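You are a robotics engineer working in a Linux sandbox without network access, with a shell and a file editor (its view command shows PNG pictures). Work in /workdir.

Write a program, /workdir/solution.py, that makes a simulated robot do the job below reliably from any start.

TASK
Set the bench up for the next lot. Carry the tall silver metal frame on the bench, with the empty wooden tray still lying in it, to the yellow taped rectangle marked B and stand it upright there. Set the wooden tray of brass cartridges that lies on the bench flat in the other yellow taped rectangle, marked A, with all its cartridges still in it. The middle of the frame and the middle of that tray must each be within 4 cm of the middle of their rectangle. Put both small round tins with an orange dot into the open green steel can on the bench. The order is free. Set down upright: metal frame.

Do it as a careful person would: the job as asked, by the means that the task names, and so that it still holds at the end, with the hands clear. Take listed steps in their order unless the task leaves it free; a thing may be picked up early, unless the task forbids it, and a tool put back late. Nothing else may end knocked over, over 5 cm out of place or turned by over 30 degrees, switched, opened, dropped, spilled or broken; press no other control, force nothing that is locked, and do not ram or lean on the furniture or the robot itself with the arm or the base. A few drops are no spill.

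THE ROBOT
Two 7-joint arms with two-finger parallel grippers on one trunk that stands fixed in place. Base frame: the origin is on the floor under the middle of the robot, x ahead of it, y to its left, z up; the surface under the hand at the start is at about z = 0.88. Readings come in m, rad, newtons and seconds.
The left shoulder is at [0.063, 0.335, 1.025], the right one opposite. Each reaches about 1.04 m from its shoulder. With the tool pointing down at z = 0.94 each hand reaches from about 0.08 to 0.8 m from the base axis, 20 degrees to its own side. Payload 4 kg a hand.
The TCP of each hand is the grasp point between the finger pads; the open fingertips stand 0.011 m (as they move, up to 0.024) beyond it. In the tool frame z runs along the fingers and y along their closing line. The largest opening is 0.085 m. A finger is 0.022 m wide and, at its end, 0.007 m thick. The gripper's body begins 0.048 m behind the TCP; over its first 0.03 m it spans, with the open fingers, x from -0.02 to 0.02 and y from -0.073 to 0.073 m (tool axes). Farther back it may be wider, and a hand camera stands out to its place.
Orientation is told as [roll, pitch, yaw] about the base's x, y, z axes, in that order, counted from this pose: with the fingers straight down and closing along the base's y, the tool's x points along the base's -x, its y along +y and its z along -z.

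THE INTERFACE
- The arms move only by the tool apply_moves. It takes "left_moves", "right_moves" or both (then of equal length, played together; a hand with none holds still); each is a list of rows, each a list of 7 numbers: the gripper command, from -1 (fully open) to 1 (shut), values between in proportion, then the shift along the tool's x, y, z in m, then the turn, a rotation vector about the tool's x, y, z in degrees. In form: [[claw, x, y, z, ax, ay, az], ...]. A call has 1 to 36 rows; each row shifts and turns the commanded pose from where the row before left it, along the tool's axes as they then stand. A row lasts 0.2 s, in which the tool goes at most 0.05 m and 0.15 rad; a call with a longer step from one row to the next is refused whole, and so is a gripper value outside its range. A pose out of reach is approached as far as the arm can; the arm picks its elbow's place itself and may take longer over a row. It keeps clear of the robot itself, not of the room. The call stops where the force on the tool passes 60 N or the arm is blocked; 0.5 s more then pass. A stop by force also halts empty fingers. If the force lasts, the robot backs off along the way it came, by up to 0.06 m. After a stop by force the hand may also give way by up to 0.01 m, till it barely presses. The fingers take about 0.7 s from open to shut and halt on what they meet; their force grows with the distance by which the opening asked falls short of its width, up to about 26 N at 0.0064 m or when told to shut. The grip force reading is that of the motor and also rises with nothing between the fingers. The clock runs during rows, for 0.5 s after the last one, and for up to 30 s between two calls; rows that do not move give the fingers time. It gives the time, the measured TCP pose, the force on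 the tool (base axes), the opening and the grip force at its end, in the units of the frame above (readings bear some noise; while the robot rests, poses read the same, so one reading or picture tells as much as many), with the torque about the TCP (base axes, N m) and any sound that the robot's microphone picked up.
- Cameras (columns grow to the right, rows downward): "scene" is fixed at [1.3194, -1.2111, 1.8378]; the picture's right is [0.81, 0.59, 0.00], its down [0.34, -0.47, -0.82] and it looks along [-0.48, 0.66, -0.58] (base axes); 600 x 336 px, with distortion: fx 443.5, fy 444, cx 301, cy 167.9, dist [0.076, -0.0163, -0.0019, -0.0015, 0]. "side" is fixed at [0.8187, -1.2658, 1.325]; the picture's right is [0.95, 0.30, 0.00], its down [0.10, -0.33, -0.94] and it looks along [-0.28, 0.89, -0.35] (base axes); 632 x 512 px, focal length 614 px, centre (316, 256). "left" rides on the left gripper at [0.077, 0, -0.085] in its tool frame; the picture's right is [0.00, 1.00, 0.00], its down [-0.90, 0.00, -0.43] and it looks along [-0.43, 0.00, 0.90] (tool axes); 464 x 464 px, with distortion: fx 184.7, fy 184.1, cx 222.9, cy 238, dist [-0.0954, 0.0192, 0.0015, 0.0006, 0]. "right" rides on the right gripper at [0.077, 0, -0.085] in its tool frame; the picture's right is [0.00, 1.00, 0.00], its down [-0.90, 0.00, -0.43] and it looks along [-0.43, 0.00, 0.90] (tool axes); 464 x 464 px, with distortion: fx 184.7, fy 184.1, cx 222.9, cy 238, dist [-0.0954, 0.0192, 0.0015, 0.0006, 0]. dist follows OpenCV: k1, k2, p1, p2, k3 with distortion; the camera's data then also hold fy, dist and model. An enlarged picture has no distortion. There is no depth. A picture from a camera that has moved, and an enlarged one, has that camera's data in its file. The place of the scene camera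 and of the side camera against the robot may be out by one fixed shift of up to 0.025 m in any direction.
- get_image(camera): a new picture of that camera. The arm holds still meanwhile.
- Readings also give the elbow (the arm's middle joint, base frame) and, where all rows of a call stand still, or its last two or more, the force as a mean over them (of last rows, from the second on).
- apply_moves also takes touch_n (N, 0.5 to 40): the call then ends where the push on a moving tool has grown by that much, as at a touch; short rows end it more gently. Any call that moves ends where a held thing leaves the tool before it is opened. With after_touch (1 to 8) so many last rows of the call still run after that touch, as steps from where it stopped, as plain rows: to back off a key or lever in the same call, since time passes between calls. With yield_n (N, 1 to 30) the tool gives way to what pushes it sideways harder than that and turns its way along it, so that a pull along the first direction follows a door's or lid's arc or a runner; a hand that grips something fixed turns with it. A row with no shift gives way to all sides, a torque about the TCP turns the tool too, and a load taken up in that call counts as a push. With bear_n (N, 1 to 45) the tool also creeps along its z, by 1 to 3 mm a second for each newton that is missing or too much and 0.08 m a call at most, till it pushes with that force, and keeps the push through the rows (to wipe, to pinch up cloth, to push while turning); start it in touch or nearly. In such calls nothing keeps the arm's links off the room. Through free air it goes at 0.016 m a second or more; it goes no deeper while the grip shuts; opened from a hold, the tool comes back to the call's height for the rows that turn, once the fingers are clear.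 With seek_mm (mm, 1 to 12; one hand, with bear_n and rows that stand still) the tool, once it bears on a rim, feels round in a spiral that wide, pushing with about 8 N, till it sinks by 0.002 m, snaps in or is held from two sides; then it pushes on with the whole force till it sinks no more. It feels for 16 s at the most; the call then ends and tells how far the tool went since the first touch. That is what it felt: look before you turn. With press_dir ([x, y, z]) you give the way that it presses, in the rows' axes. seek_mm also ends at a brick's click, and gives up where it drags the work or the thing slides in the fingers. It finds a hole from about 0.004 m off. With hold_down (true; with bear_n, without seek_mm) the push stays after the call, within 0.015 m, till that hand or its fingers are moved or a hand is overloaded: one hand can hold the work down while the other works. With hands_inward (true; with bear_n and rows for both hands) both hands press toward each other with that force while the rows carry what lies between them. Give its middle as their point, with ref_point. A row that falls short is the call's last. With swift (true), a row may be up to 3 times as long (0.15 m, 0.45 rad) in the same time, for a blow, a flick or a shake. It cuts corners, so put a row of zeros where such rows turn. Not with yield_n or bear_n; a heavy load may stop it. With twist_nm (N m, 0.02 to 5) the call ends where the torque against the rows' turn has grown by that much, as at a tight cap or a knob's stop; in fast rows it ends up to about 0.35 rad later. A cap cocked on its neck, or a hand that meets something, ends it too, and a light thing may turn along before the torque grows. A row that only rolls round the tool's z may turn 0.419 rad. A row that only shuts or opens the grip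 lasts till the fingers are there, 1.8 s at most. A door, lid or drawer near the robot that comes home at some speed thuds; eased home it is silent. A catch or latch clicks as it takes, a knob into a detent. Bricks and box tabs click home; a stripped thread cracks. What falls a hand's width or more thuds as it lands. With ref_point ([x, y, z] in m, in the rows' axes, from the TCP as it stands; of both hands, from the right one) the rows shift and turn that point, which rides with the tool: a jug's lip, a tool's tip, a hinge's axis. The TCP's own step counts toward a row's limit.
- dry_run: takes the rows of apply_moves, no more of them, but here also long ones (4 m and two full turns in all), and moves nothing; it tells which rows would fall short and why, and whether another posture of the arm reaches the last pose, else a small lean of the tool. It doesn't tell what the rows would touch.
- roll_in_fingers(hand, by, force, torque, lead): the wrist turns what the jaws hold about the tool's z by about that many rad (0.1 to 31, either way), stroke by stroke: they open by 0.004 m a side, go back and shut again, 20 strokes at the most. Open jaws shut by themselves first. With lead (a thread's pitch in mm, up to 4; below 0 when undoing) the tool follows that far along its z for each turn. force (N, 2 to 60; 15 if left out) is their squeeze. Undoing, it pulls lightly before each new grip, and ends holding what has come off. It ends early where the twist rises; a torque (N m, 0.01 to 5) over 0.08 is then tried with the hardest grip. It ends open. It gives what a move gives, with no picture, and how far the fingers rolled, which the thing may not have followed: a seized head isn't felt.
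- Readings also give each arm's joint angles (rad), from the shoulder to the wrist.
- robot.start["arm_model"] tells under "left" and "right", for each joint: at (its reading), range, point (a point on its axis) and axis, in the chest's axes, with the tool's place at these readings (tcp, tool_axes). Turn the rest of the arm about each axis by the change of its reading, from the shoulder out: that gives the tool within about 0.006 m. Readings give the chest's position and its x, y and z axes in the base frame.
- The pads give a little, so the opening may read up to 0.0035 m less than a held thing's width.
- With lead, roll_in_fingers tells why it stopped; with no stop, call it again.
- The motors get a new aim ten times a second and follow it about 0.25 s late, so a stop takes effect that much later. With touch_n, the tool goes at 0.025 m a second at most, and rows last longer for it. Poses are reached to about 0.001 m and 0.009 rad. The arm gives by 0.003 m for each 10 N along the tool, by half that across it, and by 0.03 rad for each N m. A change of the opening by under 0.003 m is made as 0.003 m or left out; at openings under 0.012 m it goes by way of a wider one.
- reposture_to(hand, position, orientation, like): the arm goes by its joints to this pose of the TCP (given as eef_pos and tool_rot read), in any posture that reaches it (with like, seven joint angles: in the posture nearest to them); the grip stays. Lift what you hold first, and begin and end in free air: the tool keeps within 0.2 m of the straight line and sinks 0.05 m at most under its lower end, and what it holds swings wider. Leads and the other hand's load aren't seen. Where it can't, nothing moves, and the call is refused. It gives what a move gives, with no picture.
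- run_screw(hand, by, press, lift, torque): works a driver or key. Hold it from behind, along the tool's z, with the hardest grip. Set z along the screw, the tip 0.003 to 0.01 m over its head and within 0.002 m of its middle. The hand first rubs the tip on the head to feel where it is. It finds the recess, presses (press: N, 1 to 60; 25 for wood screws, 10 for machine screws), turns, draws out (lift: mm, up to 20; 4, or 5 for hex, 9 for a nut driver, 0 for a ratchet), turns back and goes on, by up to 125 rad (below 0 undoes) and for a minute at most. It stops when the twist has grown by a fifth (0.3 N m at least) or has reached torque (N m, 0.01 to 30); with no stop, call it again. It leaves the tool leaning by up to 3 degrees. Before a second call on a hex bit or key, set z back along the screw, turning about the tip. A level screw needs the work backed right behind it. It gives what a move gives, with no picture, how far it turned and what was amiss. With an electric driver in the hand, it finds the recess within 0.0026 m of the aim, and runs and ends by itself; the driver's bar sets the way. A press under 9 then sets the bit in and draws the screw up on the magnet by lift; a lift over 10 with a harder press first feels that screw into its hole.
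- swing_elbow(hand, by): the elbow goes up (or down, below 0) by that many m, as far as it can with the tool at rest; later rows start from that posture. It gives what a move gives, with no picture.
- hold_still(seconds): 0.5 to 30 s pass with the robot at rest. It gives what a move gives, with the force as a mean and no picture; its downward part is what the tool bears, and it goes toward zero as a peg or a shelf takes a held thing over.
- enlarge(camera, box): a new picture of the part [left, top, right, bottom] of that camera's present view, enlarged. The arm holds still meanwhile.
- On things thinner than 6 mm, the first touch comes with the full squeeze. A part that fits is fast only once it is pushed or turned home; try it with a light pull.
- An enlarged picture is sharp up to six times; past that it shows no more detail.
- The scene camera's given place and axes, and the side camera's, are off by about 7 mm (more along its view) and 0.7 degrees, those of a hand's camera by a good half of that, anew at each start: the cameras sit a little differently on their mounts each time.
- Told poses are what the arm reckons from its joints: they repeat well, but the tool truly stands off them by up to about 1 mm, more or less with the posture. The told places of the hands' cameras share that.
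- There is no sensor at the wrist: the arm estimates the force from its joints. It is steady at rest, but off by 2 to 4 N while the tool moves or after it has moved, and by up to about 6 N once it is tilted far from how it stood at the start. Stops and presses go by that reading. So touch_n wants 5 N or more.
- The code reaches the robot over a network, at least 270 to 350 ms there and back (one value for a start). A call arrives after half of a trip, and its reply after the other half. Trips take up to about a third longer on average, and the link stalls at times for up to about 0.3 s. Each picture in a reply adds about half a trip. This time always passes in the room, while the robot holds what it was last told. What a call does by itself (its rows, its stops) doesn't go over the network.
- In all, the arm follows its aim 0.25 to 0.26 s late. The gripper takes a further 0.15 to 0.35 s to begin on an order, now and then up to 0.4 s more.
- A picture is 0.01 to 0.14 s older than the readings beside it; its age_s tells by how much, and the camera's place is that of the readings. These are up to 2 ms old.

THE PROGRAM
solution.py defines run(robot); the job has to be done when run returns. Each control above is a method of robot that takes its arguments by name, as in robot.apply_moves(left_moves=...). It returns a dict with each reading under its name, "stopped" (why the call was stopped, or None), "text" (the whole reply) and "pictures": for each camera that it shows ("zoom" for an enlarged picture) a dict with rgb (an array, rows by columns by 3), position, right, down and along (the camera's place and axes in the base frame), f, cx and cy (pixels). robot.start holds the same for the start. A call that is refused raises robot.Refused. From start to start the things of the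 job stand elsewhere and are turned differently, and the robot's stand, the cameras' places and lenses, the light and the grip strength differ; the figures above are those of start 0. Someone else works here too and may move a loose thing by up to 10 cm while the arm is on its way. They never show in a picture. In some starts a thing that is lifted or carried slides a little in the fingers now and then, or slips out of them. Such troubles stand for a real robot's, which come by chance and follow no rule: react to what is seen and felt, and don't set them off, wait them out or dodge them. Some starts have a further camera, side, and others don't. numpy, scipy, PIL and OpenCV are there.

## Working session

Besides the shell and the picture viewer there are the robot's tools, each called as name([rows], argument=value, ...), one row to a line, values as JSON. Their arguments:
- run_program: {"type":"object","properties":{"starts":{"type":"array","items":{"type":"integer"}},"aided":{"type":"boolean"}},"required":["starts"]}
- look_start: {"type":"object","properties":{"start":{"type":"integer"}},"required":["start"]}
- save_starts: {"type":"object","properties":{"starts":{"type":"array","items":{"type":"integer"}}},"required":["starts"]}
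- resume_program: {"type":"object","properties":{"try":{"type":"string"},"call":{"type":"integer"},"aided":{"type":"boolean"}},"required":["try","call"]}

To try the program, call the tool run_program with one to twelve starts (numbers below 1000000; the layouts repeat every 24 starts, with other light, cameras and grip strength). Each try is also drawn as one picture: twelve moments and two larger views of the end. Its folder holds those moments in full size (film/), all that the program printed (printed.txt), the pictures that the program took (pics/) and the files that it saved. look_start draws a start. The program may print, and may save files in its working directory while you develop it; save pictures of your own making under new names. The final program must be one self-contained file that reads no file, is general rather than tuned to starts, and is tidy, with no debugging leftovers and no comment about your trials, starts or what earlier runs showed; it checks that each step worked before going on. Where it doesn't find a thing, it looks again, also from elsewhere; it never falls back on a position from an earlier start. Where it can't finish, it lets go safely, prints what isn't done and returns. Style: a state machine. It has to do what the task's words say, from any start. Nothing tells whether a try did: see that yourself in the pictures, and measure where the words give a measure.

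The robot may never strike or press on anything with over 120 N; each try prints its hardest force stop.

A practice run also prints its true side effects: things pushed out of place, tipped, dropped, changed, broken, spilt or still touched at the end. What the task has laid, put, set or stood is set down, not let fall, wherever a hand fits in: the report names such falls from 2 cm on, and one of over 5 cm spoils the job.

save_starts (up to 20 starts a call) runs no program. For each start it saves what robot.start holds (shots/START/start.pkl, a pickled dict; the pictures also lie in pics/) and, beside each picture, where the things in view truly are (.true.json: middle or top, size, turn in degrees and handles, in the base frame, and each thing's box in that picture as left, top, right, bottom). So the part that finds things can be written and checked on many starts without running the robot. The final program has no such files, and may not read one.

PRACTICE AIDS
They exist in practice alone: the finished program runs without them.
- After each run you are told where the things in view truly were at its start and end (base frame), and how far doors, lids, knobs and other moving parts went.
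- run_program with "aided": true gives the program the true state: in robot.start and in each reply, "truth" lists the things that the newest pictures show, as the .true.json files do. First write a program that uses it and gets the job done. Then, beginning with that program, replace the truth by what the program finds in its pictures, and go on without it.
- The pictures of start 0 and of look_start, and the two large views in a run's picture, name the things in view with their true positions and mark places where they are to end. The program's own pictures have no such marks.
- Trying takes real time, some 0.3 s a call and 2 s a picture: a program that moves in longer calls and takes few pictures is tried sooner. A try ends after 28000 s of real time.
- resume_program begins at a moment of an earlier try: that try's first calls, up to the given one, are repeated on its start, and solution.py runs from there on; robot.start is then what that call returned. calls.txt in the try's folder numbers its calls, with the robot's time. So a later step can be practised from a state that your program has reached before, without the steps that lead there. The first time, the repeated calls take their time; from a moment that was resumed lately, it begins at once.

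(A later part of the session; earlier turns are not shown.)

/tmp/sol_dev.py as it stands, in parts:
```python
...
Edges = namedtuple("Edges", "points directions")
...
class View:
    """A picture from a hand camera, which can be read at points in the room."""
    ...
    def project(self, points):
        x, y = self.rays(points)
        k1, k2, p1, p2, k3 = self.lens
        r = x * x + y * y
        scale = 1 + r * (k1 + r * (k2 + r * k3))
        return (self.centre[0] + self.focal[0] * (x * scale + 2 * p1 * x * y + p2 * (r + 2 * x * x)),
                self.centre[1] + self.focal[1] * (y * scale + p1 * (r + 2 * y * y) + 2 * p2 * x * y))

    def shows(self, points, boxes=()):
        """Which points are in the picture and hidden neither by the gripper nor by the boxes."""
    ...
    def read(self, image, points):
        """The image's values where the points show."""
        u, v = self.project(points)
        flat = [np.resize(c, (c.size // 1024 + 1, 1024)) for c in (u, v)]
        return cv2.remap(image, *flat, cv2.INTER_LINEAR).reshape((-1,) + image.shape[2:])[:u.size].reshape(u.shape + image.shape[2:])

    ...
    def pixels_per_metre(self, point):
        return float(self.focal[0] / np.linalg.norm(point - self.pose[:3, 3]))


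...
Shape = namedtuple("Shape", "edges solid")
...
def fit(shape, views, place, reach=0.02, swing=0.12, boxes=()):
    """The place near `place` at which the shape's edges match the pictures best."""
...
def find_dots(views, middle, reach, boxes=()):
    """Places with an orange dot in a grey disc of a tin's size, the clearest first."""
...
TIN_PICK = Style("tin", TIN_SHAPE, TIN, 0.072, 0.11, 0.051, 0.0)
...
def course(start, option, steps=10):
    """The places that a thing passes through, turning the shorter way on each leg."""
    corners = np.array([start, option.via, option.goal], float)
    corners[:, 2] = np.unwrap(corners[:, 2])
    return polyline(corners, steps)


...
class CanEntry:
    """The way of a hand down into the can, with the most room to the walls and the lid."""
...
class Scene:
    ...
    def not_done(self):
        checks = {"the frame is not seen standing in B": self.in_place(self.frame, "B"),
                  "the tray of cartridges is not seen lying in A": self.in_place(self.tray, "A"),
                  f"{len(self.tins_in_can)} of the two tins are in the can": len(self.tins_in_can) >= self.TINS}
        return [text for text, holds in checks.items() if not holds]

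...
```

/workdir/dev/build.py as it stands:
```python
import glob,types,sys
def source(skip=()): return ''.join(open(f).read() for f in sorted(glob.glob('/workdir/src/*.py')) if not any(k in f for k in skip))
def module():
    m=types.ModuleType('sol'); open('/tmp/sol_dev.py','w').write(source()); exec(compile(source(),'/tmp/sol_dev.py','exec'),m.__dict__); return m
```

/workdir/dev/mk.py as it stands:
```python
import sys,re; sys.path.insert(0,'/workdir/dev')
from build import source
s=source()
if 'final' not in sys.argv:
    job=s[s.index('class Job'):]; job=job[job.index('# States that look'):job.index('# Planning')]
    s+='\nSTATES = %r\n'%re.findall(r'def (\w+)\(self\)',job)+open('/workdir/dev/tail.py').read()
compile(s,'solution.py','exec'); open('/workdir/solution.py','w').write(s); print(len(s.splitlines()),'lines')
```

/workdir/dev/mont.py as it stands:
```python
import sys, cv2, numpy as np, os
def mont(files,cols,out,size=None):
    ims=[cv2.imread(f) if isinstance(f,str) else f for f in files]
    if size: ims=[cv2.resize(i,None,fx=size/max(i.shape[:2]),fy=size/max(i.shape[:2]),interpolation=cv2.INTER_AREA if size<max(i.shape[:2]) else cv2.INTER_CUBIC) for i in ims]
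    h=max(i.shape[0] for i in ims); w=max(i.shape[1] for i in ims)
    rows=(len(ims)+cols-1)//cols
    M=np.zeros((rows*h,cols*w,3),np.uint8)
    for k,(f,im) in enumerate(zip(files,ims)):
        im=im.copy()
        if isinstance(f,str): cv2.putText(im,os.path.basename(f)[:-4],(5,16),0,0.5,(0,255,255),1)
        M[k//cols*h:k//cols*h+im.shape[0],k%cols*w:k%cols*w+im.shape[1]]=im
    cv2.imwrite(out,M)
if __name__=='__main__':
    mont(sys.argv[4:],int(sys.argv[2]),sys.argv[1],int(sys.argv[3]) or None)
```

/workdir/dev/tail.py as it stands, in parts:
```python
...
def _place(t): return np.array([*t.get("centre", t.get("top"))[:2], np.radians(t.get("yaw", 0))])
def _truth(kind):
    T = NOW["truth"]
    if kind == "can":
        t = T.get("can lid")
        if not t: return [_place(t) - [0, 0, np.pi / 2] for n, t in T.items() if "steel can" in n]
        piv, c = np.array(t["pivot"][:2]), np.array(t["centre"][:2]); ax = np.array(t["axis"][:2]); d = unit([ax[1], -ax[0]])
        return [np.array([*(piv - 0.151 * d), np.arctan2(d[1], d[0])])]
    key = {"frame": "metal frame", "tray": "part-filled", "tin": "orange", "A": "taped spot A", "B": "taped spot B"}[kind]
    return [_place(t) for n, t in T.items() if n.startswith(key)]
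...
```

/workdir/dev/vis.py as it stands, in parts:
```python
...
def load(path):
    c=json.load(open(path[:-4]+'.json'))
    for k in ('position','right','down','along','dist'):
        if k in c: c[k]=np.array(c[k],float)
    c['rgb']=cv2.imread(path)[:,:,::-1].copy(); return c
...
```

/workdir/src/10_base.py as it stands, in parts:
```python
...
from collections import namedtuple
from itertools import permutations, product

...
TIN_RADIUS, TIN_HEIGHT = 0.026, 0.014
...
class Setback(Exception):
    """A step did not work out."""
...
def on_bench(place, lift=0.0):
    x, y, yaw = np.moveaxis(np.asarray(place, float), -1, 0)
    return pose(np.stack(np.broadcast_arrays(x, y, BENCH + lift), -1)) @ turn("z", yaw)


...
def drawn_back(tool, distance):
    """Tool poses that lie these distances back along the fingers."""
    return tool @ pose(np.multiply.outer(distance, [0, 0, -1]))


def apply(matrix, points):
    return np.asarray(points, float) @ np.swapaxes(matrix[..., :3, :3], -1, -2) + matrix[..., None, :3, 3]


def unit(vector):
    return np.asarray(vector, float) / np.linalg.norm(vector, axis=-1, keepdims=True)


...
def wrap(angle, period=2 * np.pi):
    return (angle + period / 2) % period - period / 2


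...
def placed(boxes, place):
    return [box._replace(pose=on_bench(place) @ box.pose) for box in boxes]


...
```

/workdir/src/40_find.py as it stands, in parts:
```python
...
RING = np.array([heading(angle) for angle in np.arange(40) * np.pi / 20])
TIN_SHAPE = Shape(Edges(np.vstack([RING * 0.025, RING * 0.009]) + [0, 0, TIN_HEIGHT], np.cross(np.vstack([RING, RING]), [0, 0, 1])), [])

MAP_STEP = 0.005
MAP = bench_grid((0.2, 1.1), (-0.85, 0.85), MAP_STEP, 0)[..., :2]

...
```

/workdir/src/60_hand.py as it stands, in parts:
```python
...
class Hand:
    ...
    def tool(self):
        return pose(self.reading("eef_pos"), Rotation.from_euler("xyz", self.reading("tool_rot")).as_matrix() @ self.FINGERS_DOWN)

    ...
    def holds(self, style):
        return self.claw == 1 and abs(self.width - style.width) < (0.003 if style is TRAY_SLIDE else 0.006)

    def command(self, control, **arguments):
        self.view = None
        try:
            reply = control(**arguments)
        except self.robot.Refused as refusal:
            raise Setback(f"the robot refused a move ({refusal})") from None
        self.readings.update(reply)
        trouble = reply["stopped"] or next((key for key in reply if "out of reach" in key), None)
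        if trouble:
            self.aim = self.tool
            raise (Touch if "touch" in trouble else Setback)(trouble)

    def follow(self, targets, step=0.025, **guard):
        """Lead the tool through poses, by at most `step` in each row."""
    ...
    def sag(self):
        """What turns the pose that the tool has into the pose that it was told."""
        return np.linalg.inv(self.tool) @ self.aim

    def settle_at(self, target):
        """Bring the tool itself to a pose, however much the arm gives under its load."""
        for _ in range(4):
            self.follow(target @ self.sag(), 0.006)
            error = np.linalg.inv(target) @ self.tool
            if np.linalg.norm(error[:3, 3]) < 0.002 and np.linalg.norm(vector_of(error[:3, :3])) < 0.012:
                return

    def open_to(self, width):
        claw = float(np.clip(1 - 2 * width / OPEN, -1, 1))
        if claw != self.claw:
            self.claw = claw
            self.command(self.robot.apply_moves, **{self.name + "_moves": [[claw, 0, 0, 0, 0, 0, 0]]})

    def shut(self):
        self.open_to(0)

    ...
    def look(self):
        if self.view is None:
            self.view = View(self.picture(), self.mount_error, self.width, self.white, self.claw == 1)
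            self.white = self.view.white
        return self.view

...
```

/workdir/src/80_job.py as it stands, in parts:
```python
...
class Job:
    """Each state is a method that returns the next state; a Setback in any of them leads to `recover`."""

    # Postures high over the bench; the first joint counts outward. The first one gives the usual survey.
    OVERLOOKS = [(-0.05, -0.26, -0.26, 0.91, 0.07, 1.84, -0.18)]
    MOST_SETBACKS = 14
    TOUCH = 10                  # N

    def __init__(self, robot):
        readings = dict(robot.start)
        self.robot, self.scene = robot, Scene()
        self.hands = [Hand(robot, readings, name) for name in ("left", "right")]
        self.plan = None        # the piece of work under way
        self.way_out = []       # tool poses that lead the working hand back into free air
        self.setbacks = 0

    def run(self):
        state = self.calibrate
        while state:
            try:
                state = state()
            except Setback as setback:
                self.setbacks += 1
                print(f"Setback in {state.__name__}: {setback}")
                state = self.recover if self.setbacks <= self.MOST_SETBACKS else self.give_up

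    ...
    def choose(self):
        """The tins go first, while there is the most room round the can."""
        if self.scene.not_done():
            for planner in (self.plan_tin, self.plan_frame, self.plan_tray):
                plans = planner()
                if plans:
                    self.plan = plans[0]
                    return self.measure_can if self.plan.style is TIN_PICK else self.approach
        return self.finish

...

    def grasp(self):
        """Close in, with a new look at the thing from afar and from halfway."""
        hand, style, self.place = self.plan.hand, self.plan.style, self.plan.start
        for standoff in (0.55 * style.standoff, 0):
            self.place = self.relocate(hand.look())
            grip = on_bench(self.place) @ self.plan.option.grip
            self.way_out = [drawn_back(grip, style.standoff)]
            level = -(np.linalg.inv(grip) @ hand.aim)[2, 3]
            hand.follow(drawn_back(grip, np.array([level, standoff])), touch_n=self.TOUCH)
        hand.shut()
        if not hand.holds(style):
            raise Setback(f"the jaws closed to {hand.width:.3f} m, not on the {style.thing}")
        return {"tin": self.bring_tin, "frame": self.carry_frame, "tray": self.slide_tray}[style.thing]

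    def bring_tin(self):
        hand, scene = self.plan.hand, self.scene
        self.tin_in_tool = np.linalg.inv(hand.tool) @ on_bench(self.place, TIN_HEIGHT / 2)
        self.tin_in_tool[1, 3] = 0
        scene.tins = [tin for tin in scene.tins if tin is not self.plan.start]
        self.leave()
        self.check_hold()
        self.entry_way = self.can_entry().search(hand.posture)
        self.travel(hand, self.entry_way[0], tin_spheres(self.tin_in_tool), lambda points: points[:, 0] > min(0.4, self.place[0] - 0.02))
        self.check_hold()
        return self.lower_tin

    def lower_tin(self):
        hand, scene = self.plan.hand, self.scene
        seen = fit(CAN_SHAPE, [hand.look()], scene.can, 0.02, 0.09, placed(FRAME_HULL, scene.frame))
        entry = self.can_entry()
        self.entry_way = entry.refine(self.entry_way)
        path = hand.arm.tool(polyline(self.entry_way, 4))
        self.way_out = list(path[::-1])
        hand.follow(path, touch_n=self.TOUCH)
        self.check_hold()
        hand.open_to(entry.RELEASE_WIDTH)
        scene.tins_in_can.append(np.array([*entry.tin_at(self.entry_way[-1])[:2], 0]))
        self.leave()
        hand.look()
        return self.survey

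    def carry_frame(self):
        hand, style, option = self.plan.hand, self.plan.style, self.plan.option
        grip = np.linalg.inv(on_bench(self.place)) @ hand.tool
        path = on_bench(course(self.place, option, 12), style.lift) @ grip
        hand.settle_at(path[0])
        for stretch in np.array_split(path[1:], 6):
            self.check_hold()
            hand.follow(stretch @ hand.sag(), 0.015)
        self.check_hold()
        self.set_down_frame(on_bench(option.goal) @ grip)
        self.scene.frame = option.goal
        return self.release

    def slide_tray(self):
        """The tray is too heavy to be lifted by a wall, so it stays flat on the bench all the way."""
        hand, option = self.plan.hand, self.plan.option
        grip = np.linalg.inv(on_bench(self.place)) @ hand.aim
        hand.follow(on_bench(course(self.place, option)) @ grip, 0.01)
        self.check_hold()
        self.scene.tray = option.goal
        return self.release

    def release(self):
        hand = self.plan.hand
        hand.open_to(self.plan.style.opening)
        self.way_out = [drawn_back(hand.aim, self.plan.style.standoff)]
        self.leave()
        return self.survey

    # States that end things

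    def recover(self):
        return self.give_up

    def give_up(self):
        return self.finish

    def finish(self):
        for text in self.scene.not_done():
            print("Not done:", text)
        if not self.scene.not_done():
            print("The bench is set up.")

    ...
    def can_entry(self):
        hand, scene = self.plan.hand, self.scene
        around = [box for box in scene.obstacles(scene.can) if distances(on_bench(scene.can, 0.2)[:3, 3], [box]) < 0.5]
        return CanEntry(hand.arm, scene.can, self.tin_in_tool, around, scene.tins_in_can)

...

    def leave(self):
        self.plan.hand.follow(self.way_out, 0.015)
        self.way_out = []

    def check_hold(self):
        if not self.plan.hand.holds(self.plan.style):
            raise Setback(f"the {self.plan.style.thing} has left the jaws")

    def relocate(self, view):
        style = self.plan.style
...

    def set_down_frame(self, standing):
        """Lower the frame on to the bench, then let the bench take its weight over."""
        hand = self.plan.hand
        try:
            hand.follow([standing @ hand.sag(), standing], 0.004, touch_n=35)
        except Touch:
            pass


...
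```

run_program(starts=[1], aided=true)

```text
start 1: the program ran to its end; ended at 54 s after 23 calls; force stops 0; side effects: none; picture: runs/009_start1/film.png
truly, at the start (base frame, m): metal frame middle [0.515, 0.041, 1.045], turned 30.0 degrees; taped spot B top [0.8, 0.07, 0.88], turned -90.0 degrees; part-filled wooden tray middle [0.643, -0.529, 0.893], turned -147.0 degrees; taped spot A top [0.8, -0.2, 0.88], turned -90.0 degrees; orange-dot desiccant tin middle [0.476, 0.313, 0.887], turned 11.0 degrees; lot 2208 steel can top [0.8, 0.31, 0.883], turned 90.0 degrees; orange-dot desiccant tin middle [0.555, 0.503, 0.887], turned 153.0 degrees; empty wooden tray middle [0.515, 0.041, 0.897], turned 30.0 degrees
truly, at the end (base frame, m): metal frame middle [0.515, 0.041, 1.045], turned 30.0 degrees; taped spot B top [0.8, 0.07, 0.88], turned -90.0 degrees; part-filled wooden tray middle [0.643, -0.529, 0.893], turned -147.0 degrees; taped spot A top [0.8, -0.2, 0.88], turned -90.0 degrees; orange-dot desiccant tin middle [0.527, 0.293, 0.887], turned 14.0 degrees; lot 2208 steel can top [0.8, 0.31, 0.883], turned 90.0 degrees; orange-dot desiccant tin middle [0.555, 0.503, 0.887], turned 153.0 degrees; bench scale tare button middle [0.662, 0.47, 0.944], slid to -0.0 (shut 0.0, open 0.002); empty wooden tray middle [0.515, 0.041, 0.897], turned 30.0 degrees; left bench drawer middle [0.499, 0.55, 0.752], slid to 0.0 (shut 0.0, open 0.36); lot 2208 steel can middle [0.796, 0.31, 0.971], turned 90.0 degrees; bench scale middle [0.835, 0.53, 1.06], turned -90.0 degrees
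truly, parts that move: bench scale tare button slides from 0 (shut) to 2 (open) mm: -0 at the start, -0 to -0 on the way, -0 at the end; left bench drawer slides from 0 (shut) to 360 (open) mm: 0 at the start, 0 to 0 on the way, 0 at the end
@4 survey frame(2 3 -0.3) tray(4 5 0.5) can(4 4 0.5) tin(3 3) tin(4 1)
 plan tin 0.051 left 1.0;  can(9 2 0.2);  tin(1 1)  tin(2 2)Setback in grasp: the jaws closed to 0.000 m, not on the tin
Not done: the frame is not seen standing in B
Not done: the tray of cartridges is not seen lying in A
Not done: 0 of the two tins are in the can
calls 23 real 34 cpu 5
```

```bash
cd /workdir; cat > dev/calls.py <<'E'
import sys,pickle,glob,numpy as np
np.set_printoptions(suppress=True,linewidth=200)
L=pickle.load(open(glob.glob(f'/workdir/runs/{sys.argv[1]}*/log.pkl')[0],'rb'))
a,b=int(sys.argv[2]),int(sys.argv[3])
for n,(st,name,kw,o) in enumerate(L['calls'],1):
    if a<=n<=b:
        h=kw.get('hand') or kw.get('camera') or ('left' if 'left_moves' in kw else 'right')
        if h+'_eef_pos' in o: print(n,st,name[:5],h[0],len(kw.get(h+'_moves',[])),'t',o['t'],o[h+'_eef_pos'],np.round(o[h+'_tool_rot'],3),'F',o[h+'_contact_force'],'w',o[h+'_gripper_width'],*(['q',np.round(o[h+'_joint angles'],2)] if len(sys.argv)>4 else []),(o['stopped'] or '')[:60])
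        else: print(n,st,name,h)
E
python3 dev/calls.py 009 12 23; ls runs/009_start1/pics runs/009_start1/film; python3 dev/mont.py v/a.png 4 400 runs/009_start1/pics/01[3-9]*.png runs/009_start1/pics/02*.png
```

```text
12 measure_can repos r 0 t 30.6 [0.3198, -0.4028, 1.4333] [-0.003  0.651  2.644] F [-0.9, 1.1, -1.6] w 0.0852 
13 measure_can repos r 0 t 33.0 [0.2534, -0.5182, 1.4333] [-0.002  0.653  2.141] F [0.1, -1.0, -1.5] w 0.0852 
14 measure_can repos l 0 t 35.9 [0.4659, 0.2849, 1.3292] [0.017 0.759 3.018] F [3.3, 1.8, -0.1] w 0.0852 
15 measure_can repos l 0 t 38.8 [0.5299, 0.3418, 1.1917] [0.    0.865 3.04 ] F [2.3, 1.6, 1.8] w 0.0852 
16 measure_can get_image left
17 approach apply l 1 t 40.9 [0.5298, 0.3417, 1.1922] [0.    0.867 3.04 ] F [2.4, 1.5, 1.9] w 0.0725 
18 approach repos l 0 t 43.9 [0.4793, 0.3152, 1.0119] [ 0.     0.005 -2.878] F [0.9, -0.6, 2.1] w 0.0725 
19 grasp get_image left
20 grasp apply l 3 t 47.5 [0.4766, 0.314, 0.9624] [ 0.     0.002 -2.878] F [0.9, 0.8, 2.2] w 0.0725 
21 grasp get_image left
22 grasp apply l 4 t 51.5 [0.4784, 0.3151, 0.9019] [ 0.     0.002 -2.878] F [0.7, -0.5, 1.4] w 0.0725 
23 grasp apply l 1 t 54.0 [0.4784, 0.3151, 0.9041] [ 0.     0.004 -2.878] F [0.9, -0.6, 5.7] w 0.0 
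runs/009_start1/film:
00_0s.png
01_9s.png
02_19s.png
03_19s.png
04_25s.png
05_31s.png
06_36s.png
07_41s.png
08_47s.png
09_47s.png
10_54s.png
11_54s.png

runs/009_start1/pics:
000_left.json
000_left.png
000_right.json
000_right.png
000_scene.json
000_scene.png
000_side.json
000_side.png
003_left.json
003_left.png
006_right.json
006_right.png
008_left.json
008_left.png
009_right.json
009_right.png
010_zoom.json
010_zoom.png
011_zoom.json
011_zoom.png
013_zoom.json
013_zoom.png
014_zoom.json
014_zoom.png
021_left.json
021_left.png
025_left.json
025_left.png
028_left.json
028_left.png
```

View /workdir/v/a.png

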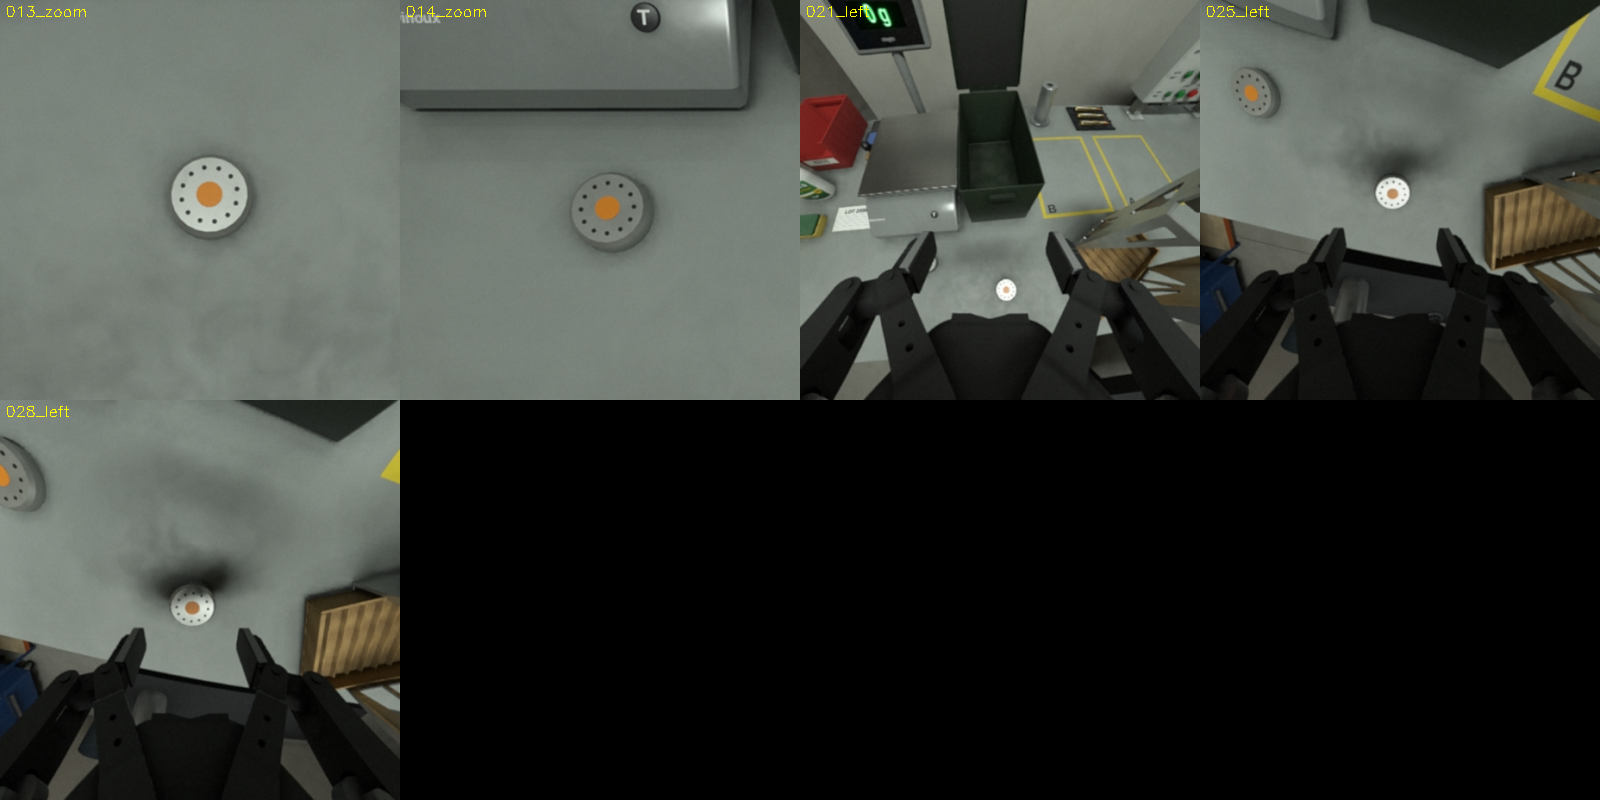

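```bash
cd /workdir; cat > solution.py <<'E'
def run(robot):
    def tr():
        o=robot.get_image(camera='left'); print([(t['name'][:6],t['centre'],t['tilt']) for t in o['truth'] if 'tin' in t['name']])
    tr()
    o=robot.apply_moves(left_moves=[[-0.7,0,0,-0.001,0,0,0]]); tr()
    o=robot.apply_moves(left_moves=[[-0.7,0,0,0.02,0,0,0]],touch_n=10); print(o['stopped'],o['left_eef_pos'],o['left_contact_force']); 
    o=robot.apply_moves(left_moves=[[-0.7,0,0,-0.02,0,0,0]]); print(o['stopped'],o['left_eef_pos'],o['left_contact_force']); 
E
```

```text
(no output)
```

resume_program(try="009_start1", call=22, aided=true)

```text
start 1: the program ran to its end; ended at 57 s after 5 calls; force stops 0; side effects: none; picture: runs/010_start1/film.png
truly, at the start (base frame, m): metal frame middle [0.515, 0.041, 1.045], turned 30.0 degrees; taped spot B top [0.8, 0.07, 0.88], turned -90.0 degrees; part-filled wooden tray middle [0.643, -0.529, 0.893], turned -147.0 degrees; taped spot A top [0.8, -0.2, 0.88], turned -90.0 degrees; orange-dot desiccant tin middle [0.476, 0.313, 0.887], turned 11.0 degrees; lot 2208 steel can top [0.8, 0.31, 0.883], turned 90.0 degrees; orange-dot desiccant tin middle [0.555, 0.503, 0.887], turned 153.0 degrees; empty wooden tray middle [0.515, 0.041, 0.897], turned 30.0 degrees
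truly, at the end (base frame, m): metal frame middle [0.515, 0.041, 1.045], turned 30.0 degrees; taped spot B top [0.8, 0.07, 0.88], turned -90.0 degrees; part-filled wooden tray middle [0.643, -0.529, 0.893], turned -147.0 degrees; taped spot A top [0.8, -0.2, 0.88], turned -90.0 degrees; orange-dot desiccant tin middle [0.527, 0.293, 0.887], turned 14.0 degrees; lot 2208 steel can top [0.8, 0.31, 0.883], turned 90.0 degrees; orange-dot desiccant tin middle [0.555, 0.503, 0.887], turned 153.0 degrees; bench scale tare button middle [0.662, 0.47, 0.944], slid to -0.0 (shut 0.0, open 0.002); empty wooden tray middle [0.515, 0.041, 0.897], turned 30.0 degrees; left bench drawer middle [0.499, 0.55, 0.752], slid to 0.0 (shut 0.0, open 0.36); lot 2208 steel can middle [0.796, 0.31, 0.971], turned 90.0 degrees; bench scale middle [0.835, 0.53, 1.06], turned -90.0 degrees
truly, parts that move: bench scale tare button slides from 0 (shut) to 2 (open) mm: -0 at the start, -0 to -0 on the way, -0 at the end; left bench drawer slides from 0 (shut) to 360 (open) mm: 0 at the start, 0 to 0 on the way, 0 at the end
[('orange', [0.527, 0.293, 0.887], 0), ('orange', [0.555, 0.503, 0.887], 0)]
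[('orange', [0.527, 0.293, 0.887], 0), ('orange', [0.555, 0.503, 0.887], 0)]
stopped in row 1 (left hand): the force on the tool changed by as much as was asked; the commanded pose now lies on the row's line, as far along as the tool got [0.4792, 0.3152, 0.8971] [-1.0, 0.6, 5.9]
None [0.4776, 0.3149, 0.9149] [1.5, 1.3, 1.9]
```

```bash
cd /workdir; cat > dev/lg.py <<'E'
import sys,pickle,glob,numpy as np,cv2; sys.path.insert(0,'/workdir/dev')
np.set_printoptions(suppress=True,linewidth=200,precision=4)
from build import module; from mont import mont
m=module()
def log(r): return pickle.load(open(glob.glob(f'/workdir/runs/{r}*/log.pkl')[0],'rb'))
def view(p): return m.View(p['pic'],p['mount'],p['width'],p['white'],p['claw']==1)
def draw(V,shape,places,k=2,g=0.6,boxes=()):
    im=cv2.resize(np.clip(V.rgb-4,0,255)[:,:,::-1].astype(np.uint8),None,fx=k,fy=k,interpolation=cv2.INTER_CUBIC); im=((im/255)**g*255).astype(np.uint8)
    for pl,col in zip(places,[(0,0,255),(0,255,0),(255,128,0)]):
        P=m.apply(m.on_bench(pl),shape.edges.points); ok=V.shows(P,[*m.placed(shape.solid,pl),*boxes]); u,v=V.project(P[ok])
        for a,b in zip(u,v): cv2.circle(im,(int(((a+.5)*k-.5)*8),int(((b+.5)*k-.5)*8)),8,col,-1,cv2.LINE_AA,3)
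    return im
def err(p,t,per=2*np.pi): return '(%3.0f %3.0f %4.1f)'%((p[0]-t[0])*1e3,(p[1]-t[1])*1e3,np.degrees(m.wrap(p[2]-t[2],per)))
E
python3 - <<'E'
import sys; sys.path.insert(0,'/workdir/dev')
from lg import *
L=log('009'); p=[p for p in L['pics'] if p['state']=='measure_can'][0]; V=view(p); t=p['truth']['can'][0]; print(t,p['mount'][:3,3])
f=m.fit(m.CAN_SHAPE,[V],t,0.02,0.09); print(err(f.place,t),f.quality)
cv2.imwrite('v/a.png',draw(V,m.CAN_SHAPE,[t,f.place],4)[:1100,560:1300])
E
```

```text
[0.796 0.31  0.   ] [0.0009 0.0016 0.0015]
(  9   2  0.2) 0.7763169754383176
```

View /workdir/v/a.png

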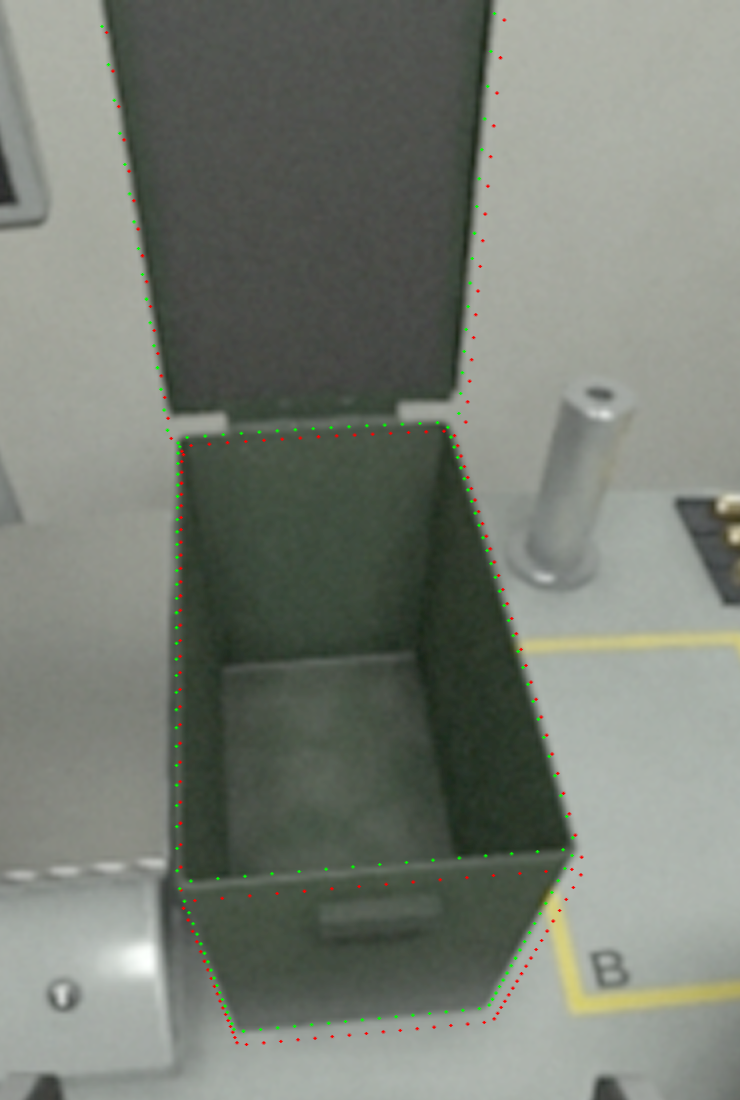

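```bash
cd /workdir; cat > dev/ed.py <<'E'
def sub(f,a,b):
    f='/workdir/'+f; s=open(f).read(); assert s.count(a)==1,(f,a,s.count(a)); open(f,'w').write(s.replace(a,b))
def between(f,a,b,new):
    f='/workdir/'+f; s=open(f).read(); assert s.count(a)==1,(f,a,s.count(a)); i=s.index(a); j=s.index(b,i) if b else len(s); open(f,'w').write(s[:i]+new+s[j:])
E
python3 - <<'E'
import sys; sys.path.insert(0,'/workdir/dev')
from ed import *
sub('dev/tail.py','[_place(t) - [0, 0, np.pi / 2] for n, t in T.items() if "steel can" in n]','[_place(t) - [-0.004 * ("centre" in t), 0, np.pi / 2] for n, t in T.items() if "steel can" in n]')
sub('src/60_hand.py','"touch" in trouble','"as much as was asked" in trouble')
f='src/80_job.py'
sub(f,'''self.recover if self.setbacks <= self.MOST_SETBACKS else self.give_up''','''self.recover if self.setbacks < self.MOST_SETBACKS + 4 else self.finish''')
sub(f,'''        if self.scene.not_done():
            for planner''','''        self.plan = None
        if self.scene.not_done() and self.setbacks < self.MOST_SETBACKS:
            for planner''')
between(f,'    def grasp(self):','    def bring_tin','''    def grasp(self):
        """Close in by stages, with a new look at the thing before each, and a last one before the jaws shut."""
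        hand, style, option = self.plan.hand, self.plan.style, self.plan.option
        self.place = self.plan.start
        for before, after in ((1, 0.55), (0.55, 0)):
            self.place = self.relocate(hand.look())
            grip = on_bench(self.place) @ option.grip
            self.way_out = drawn_back(grip, style.standoff * np.linspace(0, 1, 5))
            hand.follow(drawn_back(grip, style.standoff * np.array([before, after])), touch_n=self.TOUCH)
        self.place = self.relocate(hand.look())
        hand.shut()
        if not hand.holds(style):
            raise Setback(f"the jaws closed to {hand.width:.3f} m, not on the {style.thing}")
        self.grip = np.linalg.inv(on_bench(self.place)) @ hand.aim
        return {"tin": self.bring_tin, "frame": self.carry_frame, "tray": self.slide_tray}[style.thing]

''')
between(f,'    def carry_frame','    def finish','''    def carry_frame(self):
        hand, style, option = self.plan.hand, self.plan.style, self.plan.option
        path = on_bench(course(self.place, option, 12), style.lift) @ self.grip
        hand.settle_at(path[0])
        for stretch in np.array_split(path[1:], 6):
            self.check_hold()
            hand.follow(stretch @ hand.sag(), 0.015)
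        self.check_hold()
        return self.put_down

    def slide_tray(self):
        """The tray is too heavy to be lifted by a wall, so it stays flat on the bench all the way."""
        self.plan.hand.follow(on_bench(course(self.place, self.plan.option)) @ self.grip, 0.01)
        self.check_hold()
        return self.put_down

    def put_down(self):
        """Lower the thing on to the bench where it is, let the bench take its weight over, and let go."""
        hand, style = self.plan.hand, self.plan.style
        thing = hand.tool @ np.linalg.inv(self.grip)
        place = np.array([*thing[:2, 3], np.arctan2(thing[1, 0], thing[0, 0])])
        standing, self.grip = on_bench(place) @ self.grip, None
        self.way_out = drawn_back(standing, style.standoff * np.linspace(0, 1, 5))
        if style.lift:
            with suppress(Touch):
                hand.follow([standing @ hand.sag(), standing], 0.004, touch_n=35)
        hand.open_to(style.opening)
        setattr(self.scene, style.thing, place)
        self.leave()
        return self.survey

    # States that end things

    def recover(self):
        """Let go safely and get clear; the survey then shows how things stand."""
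        if self.plan is None:
            return self.survey
        hand, style = self.plan.hand, self.plan.style
        if self.grip is not None and style is not TIN_PICK:
            return self.put_down
        if hand.claw == 1:
            hand.open_to(min(style.opening, CanEntry.RELEASE_WIDTH) if style is TIN_PICK else style.opening)
        self.grip = None
        self.leave()
        return self.survey

''')
between(f,'    def set_down_frame','def run(robot)','\n')
between(f,'    def leave(self)','    def check_hold','''    def leave(self):
        """Follow the way out, from its point nearest to the tool."""
        if len(self.way_out):
            hand = self.plan.hand
            nearest = np.argmin(np.linalg.norm(self.way_out[:, :3, 3] - hand.tool[:3, 3], axis=1))
            hand.follow(self.way_out[nearest + 1:], 0.015)
        self.way_out = []

''')
sub(f,'self.way_out = list(path[::-1])','self.way_out = path[::-1]')
sub(f,'''        self.way_out = []       # tool''','''        self.place = None       # where the thing was last seen
        self.grip = None        # the tool's pose in the axes of the thing that it has taken
        self.way_out = []       # tool''')
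sub(f,'''        hand.open_to(entry.RELEASE_WIDTH)
''','''        hand.open_to(entry.RELEASE_WIDTH)
        self.grip = None
''')
sub(f,'''        entry = self.can_entry()
''','''        scene.can = seen.place
        entry = self.can_entry()
''')
sub('src/10_base.py','from itertools','from contextlib import suppress\nfrom itertools')
E
python3 dev/mk.py
```

```text
1454 lines
```

run_program(starts=[1], aided=true)

```text
start 1: the program ran to its end; ended at 571 s after 307 calls; force stops 0; side effects: none; picture: runs/011_start1/film.png
truly, at the start (base frame, m): metal frame middle [0.515, 0.041, 1.045], turned 30.0 degrees; taped spot B top [0.8, 0.07, 0.88], turned -90.0 degrees; part-filled wooden tray middle [0.643, -0.529, 0.893], turned -147.0 degrees; taped spot A top [0.8, -0.2, 0.88], turned -90.0 degrees; orange-dot desiccant tin middle [0.476, 0.313, 0.887], turned 11.0 degrees; lot 2208 steel can top [0.8, 0.31, 0.883], turned 90.0 degrees; orange-dot desiccant tin middle [0.555, 0.503, 0.887], turned 153.0 degrees; empty wooden tray middle [0.515, 0.041, 0.897], turned 30.0 degrees
truly, at the end (base frame, m): metal frame middle [0.515, 0.041, 1.045], turned 30.0 degrees; taped spot B top [0.8, 0.07, 0.88], turned -90.0 degrees; part-filled wooden tray middle [0.643, -0.529, 0.893], turned -147.0 degrees; taped spot A top [0.8, -0.2, 0.88], turned -90.0 degrees; orange-dot desiccant tin middle [0.476, 0.313, 0.887], turned 11.0 degrees; lot 2208 steel can top [0.8, 0.31, 0.883], turned 90.0 degrees; orange-dot desiccant tin middle [0.555, 0.503, 0.887], turned 153.0 degrees
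truly, parts that move: bench scale tare button slides from 0 (shut) to 2 (open) mm: -0 at the start, -0 to -0 on the way, -0 at the end; left bench drawer slides from 0 (shut) to 360 (open) mm: 0 at the start, 0 to 0 on the way, 0 at the end
n grasp: the tin has been moved
@24 survey frame(2 3 0.1) tray(4 4 0.5) can(4 4 0.4) tin(3 3) tin(4 1)
 plan tin 0.051 left 1.0;  can(5 1 0.3);  tin(1 1)  tin(1 3)Setback in grasp: the tin has been moved
@43 survey frame(2 2 -0.1) tray(4 4 0.5) can(4 4 0.5) tin(5 -1) tin(4 1)
 plan tin 0.051 left 1.0;  can(5 1 0.3);  tin(1 1)  tin(2 3)Setback in grasp: the tin has been moved
@63 survey frame(2 3 0.5) tray(4 4 0.5) can(2 4 0.2) tin(3 3) tin(4 1)
 plan tin 0.051 left 1.0;  can(5 1 0.3);  tin(1 2)  tin(2 1)Setback in grasp: the tin has been moved
@83 survey frame(2 3 -0.2) tray(4 4 0.5) can(3 3 0.5) tin(4 3)
 plan tin 0.051 left 1.0;  can(5 1 0.3);  tin(1 2)  tin(2 1)Setback in grasp: the tin has been moved
@107 survey frame(1 3 0.5) tray(4 4 0.5) can(3 4 0.4) tin(3 3)
 plan tin 0.051 left 1.0;  can(5 1 0.3);  tin(1 1)  tin(3 2)Setback in grasp: the tin has been moved
@133 survey frame(2 3 0.2) tray(4 5 0.5) can(4 4 0.6) tin(4 3) tin(4 1)
 plan tin 0.051 left 1.0;  can(5 1 0.3);  tin(1 1)  tin(2 1)Setback in grasp: the tin has been moved
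@153 survey frame(2 3 0.0) tray(4 4 0.5) can(2 3 0.5) tin(4 3) tin(4 1)
 plan tin 0.051 left 1.0;  can(5 1 0.3);  tin(1 1)  tin(2 2)Setback in grasp: the tin has been moved
@173 survey frame(2 3 0.3) tray(4 4 0.5) can(3 4 0.4) tin(3 3) tin(4 1)
 plan tin 0.051 left 1.0;  can(5 1 0.3);  tin(1 1)  tin(2 1)Setback in grasp: the tin has been moved
@192 survey frame(2 3 0.1) tray(4 4 0.5) can(3 3 0.7) tin(5 -1) tin(4 1)
 plan tin 0.051 left 1.0;  can(5 1 0.3);  tin(1 1)  tin(3 1)Setback in grasp: the tin has been moved
@212 survey frame(2 3 -0.1) tray(4 4 0.4) can(4 4 0.3) tin(6 -1) tin(4 1)
 plan tin 0.051 left 1.0;  can(5 1 0.3);  tin(1 2)  tin(2 1)Setback in grasp: the tin has been moved
@232 survey frame(2 3 0.5) tray(4 4 0.5) can(2 3 0.3) tin(3 3) tin(4 1)
 plan tin 0.051 left 1.0;  can(5 1 0.3);  tin(1 1)  tin(3 1)Setback in grasp: the tin has been moved
@252 survey frame(2 3 0.5) tray(4 4 0.5) can(2 4 0.2) tin(5 -1) tin(4 1)
 plan tin 0.051 left 1.0;  can(5 1 0.3);  tin(1 1)  tin(3 0)Setback in grasp: the tin has been moved
@272 survey frame(2 2 0.1) tray(4 4 0.5) can(3 4 0.3) tin(4 3)
 plan tin 0.051 left 1.0;  can(5 1 0.3);  tin(1 2)  tin(2 1)Setback in grasp: the tin has been moved
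@297 survey frame(2 3 0.1) tray(4 4 0.5) can(3 4 0.6) tin(4 3) tin(4 1)
Not done: the frame is not seen standing in B
Not done: the tray of cartridges is not seen lying in A
Not done: 0 of the two tins are in the can
calls 307 real 416 cpu 80
```

```bash
cd /workdir; python3 - <<'E'
import sys; sys.path.insert(0,'/workdir/dev')
from lg import *
L=log('011'); ims=[]
for p in L['pics']:
    if p['n']>135: break
    if p['state']=='grasp' or (p['zoom'] and p['hand']=='left'):
        V=view(p)
        for t in p['truth']['tin']:
            if V.shows(m.on_bench(t,0.014)[None,:3,3])[0] and (p['zoom'] or t[1]<0.4):
                D=m.find_dots([V],t,(0.02,0.02)); f=m.fit(m.TIN_SHAPE,[V],D[0].place if D else t,0.008,0)
                print(p['n'],p['state'],p['zoom'],t[:2],[round(d.quality,2) for d in D],err(f.place,t),'%.2f'%f.quality,'ppm %.0f'%V.pixels_per_metre(m.on_bench(t)[:3,3]))
                if len(ims)<6: ims.append(draw(V,m.TIN_SHAPE,[f.place],1,1))
mont(ims,6,'v/a.png',300)
E
```

```text
9 survey True [0.476 0.313] [1.07] (  4   3 -11.0) 0.42 ppm 1878
10 survey True [0.555 0.503] [1.38] (  4   1 -153.0) 0.40 ppm 1640
19 grasp False [0.476 0.313] [0.52] (  1   1 -11.0) 0.65 ppm 803
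21 grasp False [0.476 0.313] [0.71] (  2   2 -11.0) 0.50 ppm 1010
23 grasp False [0.476 0.313] [1.24] (  3   0 -11.0) 0.34 ppm 1408
32 survey True [0.476 0.313] [1.08] (  5  -0 -11.0) 0.43 ppm 1880
33 survey True [0.555 0.503] [1.4] (  4   1 -153.0) 0.41 ppm 1666
38 grasp False [0.476 0.313] [0.53] (  1   1 -11.0) 0.63 ppm 804
40 grasp False [0.476 0.313] [0.72] (  2   2 -11.0) 0.50 ppm 1012
42 grasp False [0.476 0.313] [1.25] (  3   0 -11.0) 0.35 ppm 1412
51 survey True [0.476 0.313] [1.06] (  5  -1 -11.0) 0.42 ppm 1879
52 survey True [0.555 0.503] [1.37] (  4   1 -153.0) 0.41 ppm 1641
58 grasp False [0.476 0.313] [0.55] (  1   1 -11.0) 0.64 ppm 803
60 grasp False [0.476 0.313] [0.73] (  2   3 -11.0) 0.52 ppm 1009
62 grasp False [0.476 0.313] [1.28] (  3   0 -11.0) 0.38 ppm 1412
71 survey True [0.476 0.313] [1.07] (  5  -1 -11.0) 0.42 ppm 1849
72 survey True [0.555 0.503] [1.39] (  4   1 -153.0) 0.40 ppm 1664
78 grasp False [0.476 0.313] [0.53] (  1   2 -11.0) 0.65 ppm 803
80 grasp False [0.476 0.313] [0.72] (  2   1 -11.0) 0.53 ppm 1010
82 grasp False [0.476 0.313] [1.23] (  3   1 -11.0) 0.35 ppm 1410
91 survey True [0.476 0.313] [1.06] (  5  -1 -11.0) 0.42 ppm 1850
92 survey True [0.555 0.503] [1.38] (  4   1 -153.0) 0.39 ppm 1667
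102 grasp False [0.476 0.313] [0.53] (  1   1 -11.0) 0.62 ppm 803
104 grasp False [0.476 0.313] [0.73] (  2   1 -11.0) 0.51 ppm 1009
106 grasp False [0.476 0.313] [1.25] (  3   2 -11.0) 0.35 ppm 1410
115 survey True [0.476 0.313] [1.08] (  4  -1 -11.0) 0.41 ppm 1879
116 survey True [0.555 0.503] [1.39] (  4   1 -153.0) 0.40 ppm 1641
128 grasp False [0.476 0.313] [0.52] (  1   1 -11.0) 0.65 ppm 804
130 grasp False [0.476 0.313] [0.71] (  3   2 -11.0) 0.52 ppm 1008
132 grasp False [0.476 0.313] [1.23] (  3   1 -11.0) 0.36 ppm 1406
```

View /workdir/v/a.png

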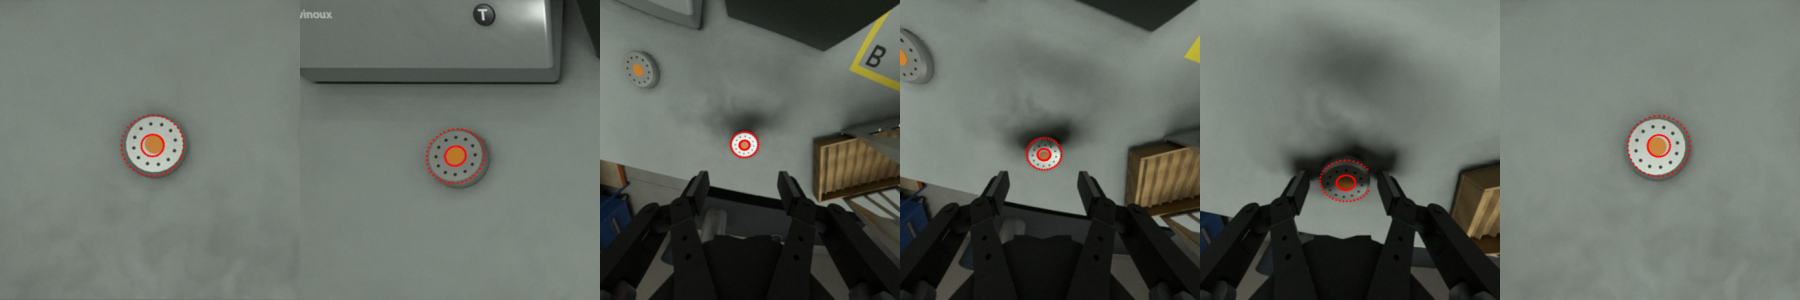

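```bash
cd /workdir; python3 - <<'E'
import sys; sys.path.insert(0,'/workdir/dev')
from lg import *
L=log('011')
for p in L['pics']:
    if p['n'] in (9,10,19,21,23):
        V=view(p); t=min(p['truth']['tin'],key=lambda t:abs(t[1]-(0.5 if p['n']==10 else 0.3)))
        out=[]
        for rs in (np.arange(0.006,0.0101,0.0004),np.arange(0.021,0.0271,0.0004)):
            best=max(((m.fit(m.Shape(m.Edges(m.RING*r+[0,0,0.014],np.cross(m.RING,[0,0,1])),[]),[V],t,0.006,0),r) for r in rs),key=lambda x:x[0].quality)
            out.append('r %.4f q %.2f %s'%(best[1],best[0].quality,(1e3*(best[0].place-t)[:2]).round(1)))
        print(p['n'],*out)
E
```

```text
9 r 0.0080 q 0.78 [4.8 1.2] r 0.0230 q 0.85 [4.8 1.2]
10 r 0.0080 q 0.74 [4.6 1.4] r 0.0230 q 0.68 [4.4 1.2]
19 r 0.0076 q 0.80 [0.8 1.4] r 0.0226 q 0.87 [1.  1.2]
21 r 0.0076 q 0.80 [0.2 1. ] r 0.0238 q 0.69 [2.4 1.4]
23 r 0.0072 q 0.67 [0.8 1. ] r 0.0242 q 0.56 [3.6 1.6]
```

```bash
cd /workdir; python3 - <<'E'
import sys; sys.path.insert(0,'/workdir/dev')
from ed import *
between('src/40_find.py','TIN_SHAPE =','\nMAP_STEP','''TIN_RINGS = np.vstack([RING * 0.0078, RING[::2] * 0.023])         # round the dot and round the top
TIN_SHAPE = Shape(Edges(TIN_RINGS + [0, 0, TIN_HEIGHT], unit(np.cross(TIN_RINGS, [0, 0, 1]))), [])
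''')
sub('src/80_job.py','MOST_SETBACKS = 14','MOST_SETBACKS = 3')
E
python3 dev/mk.py
```

```text
1455 lines
```

run_program(starts=[1], aided=true)

```text
start 1: the program ran to its end; ended at 275 s after 121 calls; force stops 0; side effects: none; picture: runs/012_start1/film.png
truly, at the start (base frame, m): metal frame middle [0.515, 0.041, 1.045], turned 30.0 degrees; taped spot B top [0.8, 0.07, 0.88], turned -90.0 degrees; part-filled wooden tray middle [0.643, -0.529, 0.893], turned -147.0 degrees; taped spot A top [0.8, -0.2, 0.88], turned -90.0 degrees; orange-dot desiccant tin middle [0.476, 0.313, 0.887], turned 11.0 degrees; lot 2208 steel can top [0.8, 0.31, 0.883], turned 90.0 degrees; orange-dot desiccant tin middle [0.555, 0.503, 0.887], turned 153.0 degrees; empty wooden tray middle [0.515, 0.041, 0.897], turned 30.0 degrees
truly, at the end (base frame, m): metal frame middle [0.516, 0.032, 1.045], turned 30.0 degrees; taped spot B top [0.8, 0.07, 0.88], turned -90.0 degrees; part-filled wooden tray middle [0.643, -0.529, 0.893], turned -147.0 degrees; taped spot A top [0.8, -0.2, 0.88], turned -90.0 degrees; orange-dot desiccant tin middle [0.744, 0.29, 0.891], turned -45.0 degrees; lot 2208 steel can top [0.8, 0.31, 0.883], turned 90.0 degrees; orange-dot desiccant tin middle [0.802, 0.292, 0.891], turned 83.0 degrees
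truly, parts that move: bench scale tare button slides from 0 (shut) to 2 (open) mm: -0 at the start, -0 to -0 on the way, -0 at the end; left bench drawer slides from 0 (shut) to 360 (open) mm: 0 at the start, 0 to 0 on the way, 0 at the end; can lid turns from 0 (shut) to 103 (open) degrees: 103 at the start, 103 to 103 on the way, 103 at the end; can latch turns from 0 (shut) to 70 (open) degrees: -0 at the start, -0 to -0 on the way, -0 at the end
@4 survey frame(2 3 -0.2) tray(4 4 0.5) can(4 4 0.6) tin(5 1) tin(4 1)
 plan tin 0.051 left 1.0;  can(5 2 0.1);  tin(1 1)  tin(0 1)  tin(0 1) entry room [ 9. 34.] drop 0.010 can(7 0 0.3);@33 survey frame(2 3 0.5) tray(4 4 0.5) can(3 4 0.6) tin(4 1)
 plan tin 0.051 left 1.2;  can(5 2 0.1);  tin(1 1)  tin(1 1)  tin(0 1) entry room [ 9. 36.] drop 0.013 can(8 0 0.3);@64 survey frame(2 3 0.5) tray(4 4 0.5) can(3 4 0.6)
 plan frame 0.056 right 1.6;Setback in approach: the robot refused a move (it found no way there; nothing moved)
@76 survey frame(2 3 0.3) tray(4 4 0.5) can(3 3 0.4)
 plan frame 0.056 right 1.6;  frame(-2 3 1.3)  frame(-2 3 1.0)  frame(-3 3 0.9)  stop@97 carry_frame stopped in row 3 (right hand): the arm was blocked; the commanded pose is now the measured one
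Setback in carry_frame: stopped in row 3 (right hand): the arm was blocked; the commanded pose is now the measured one
@100 survey frame(1 3 0.1) tray(4 4 0.5) can(4 3 0.6)
 plan frame 0.056 right 1.6;Setback in approach: the robot refused a move (it found no way there; nothing moved)
@112 survey frame(1 4 0.5) tray(4 4 0.5) can(2 3 0.5)
Not done: the frame is not seen standing in B
Not done: the tray of cartridges is not seen lying in A
calls 119 real 183 cpu 36
```

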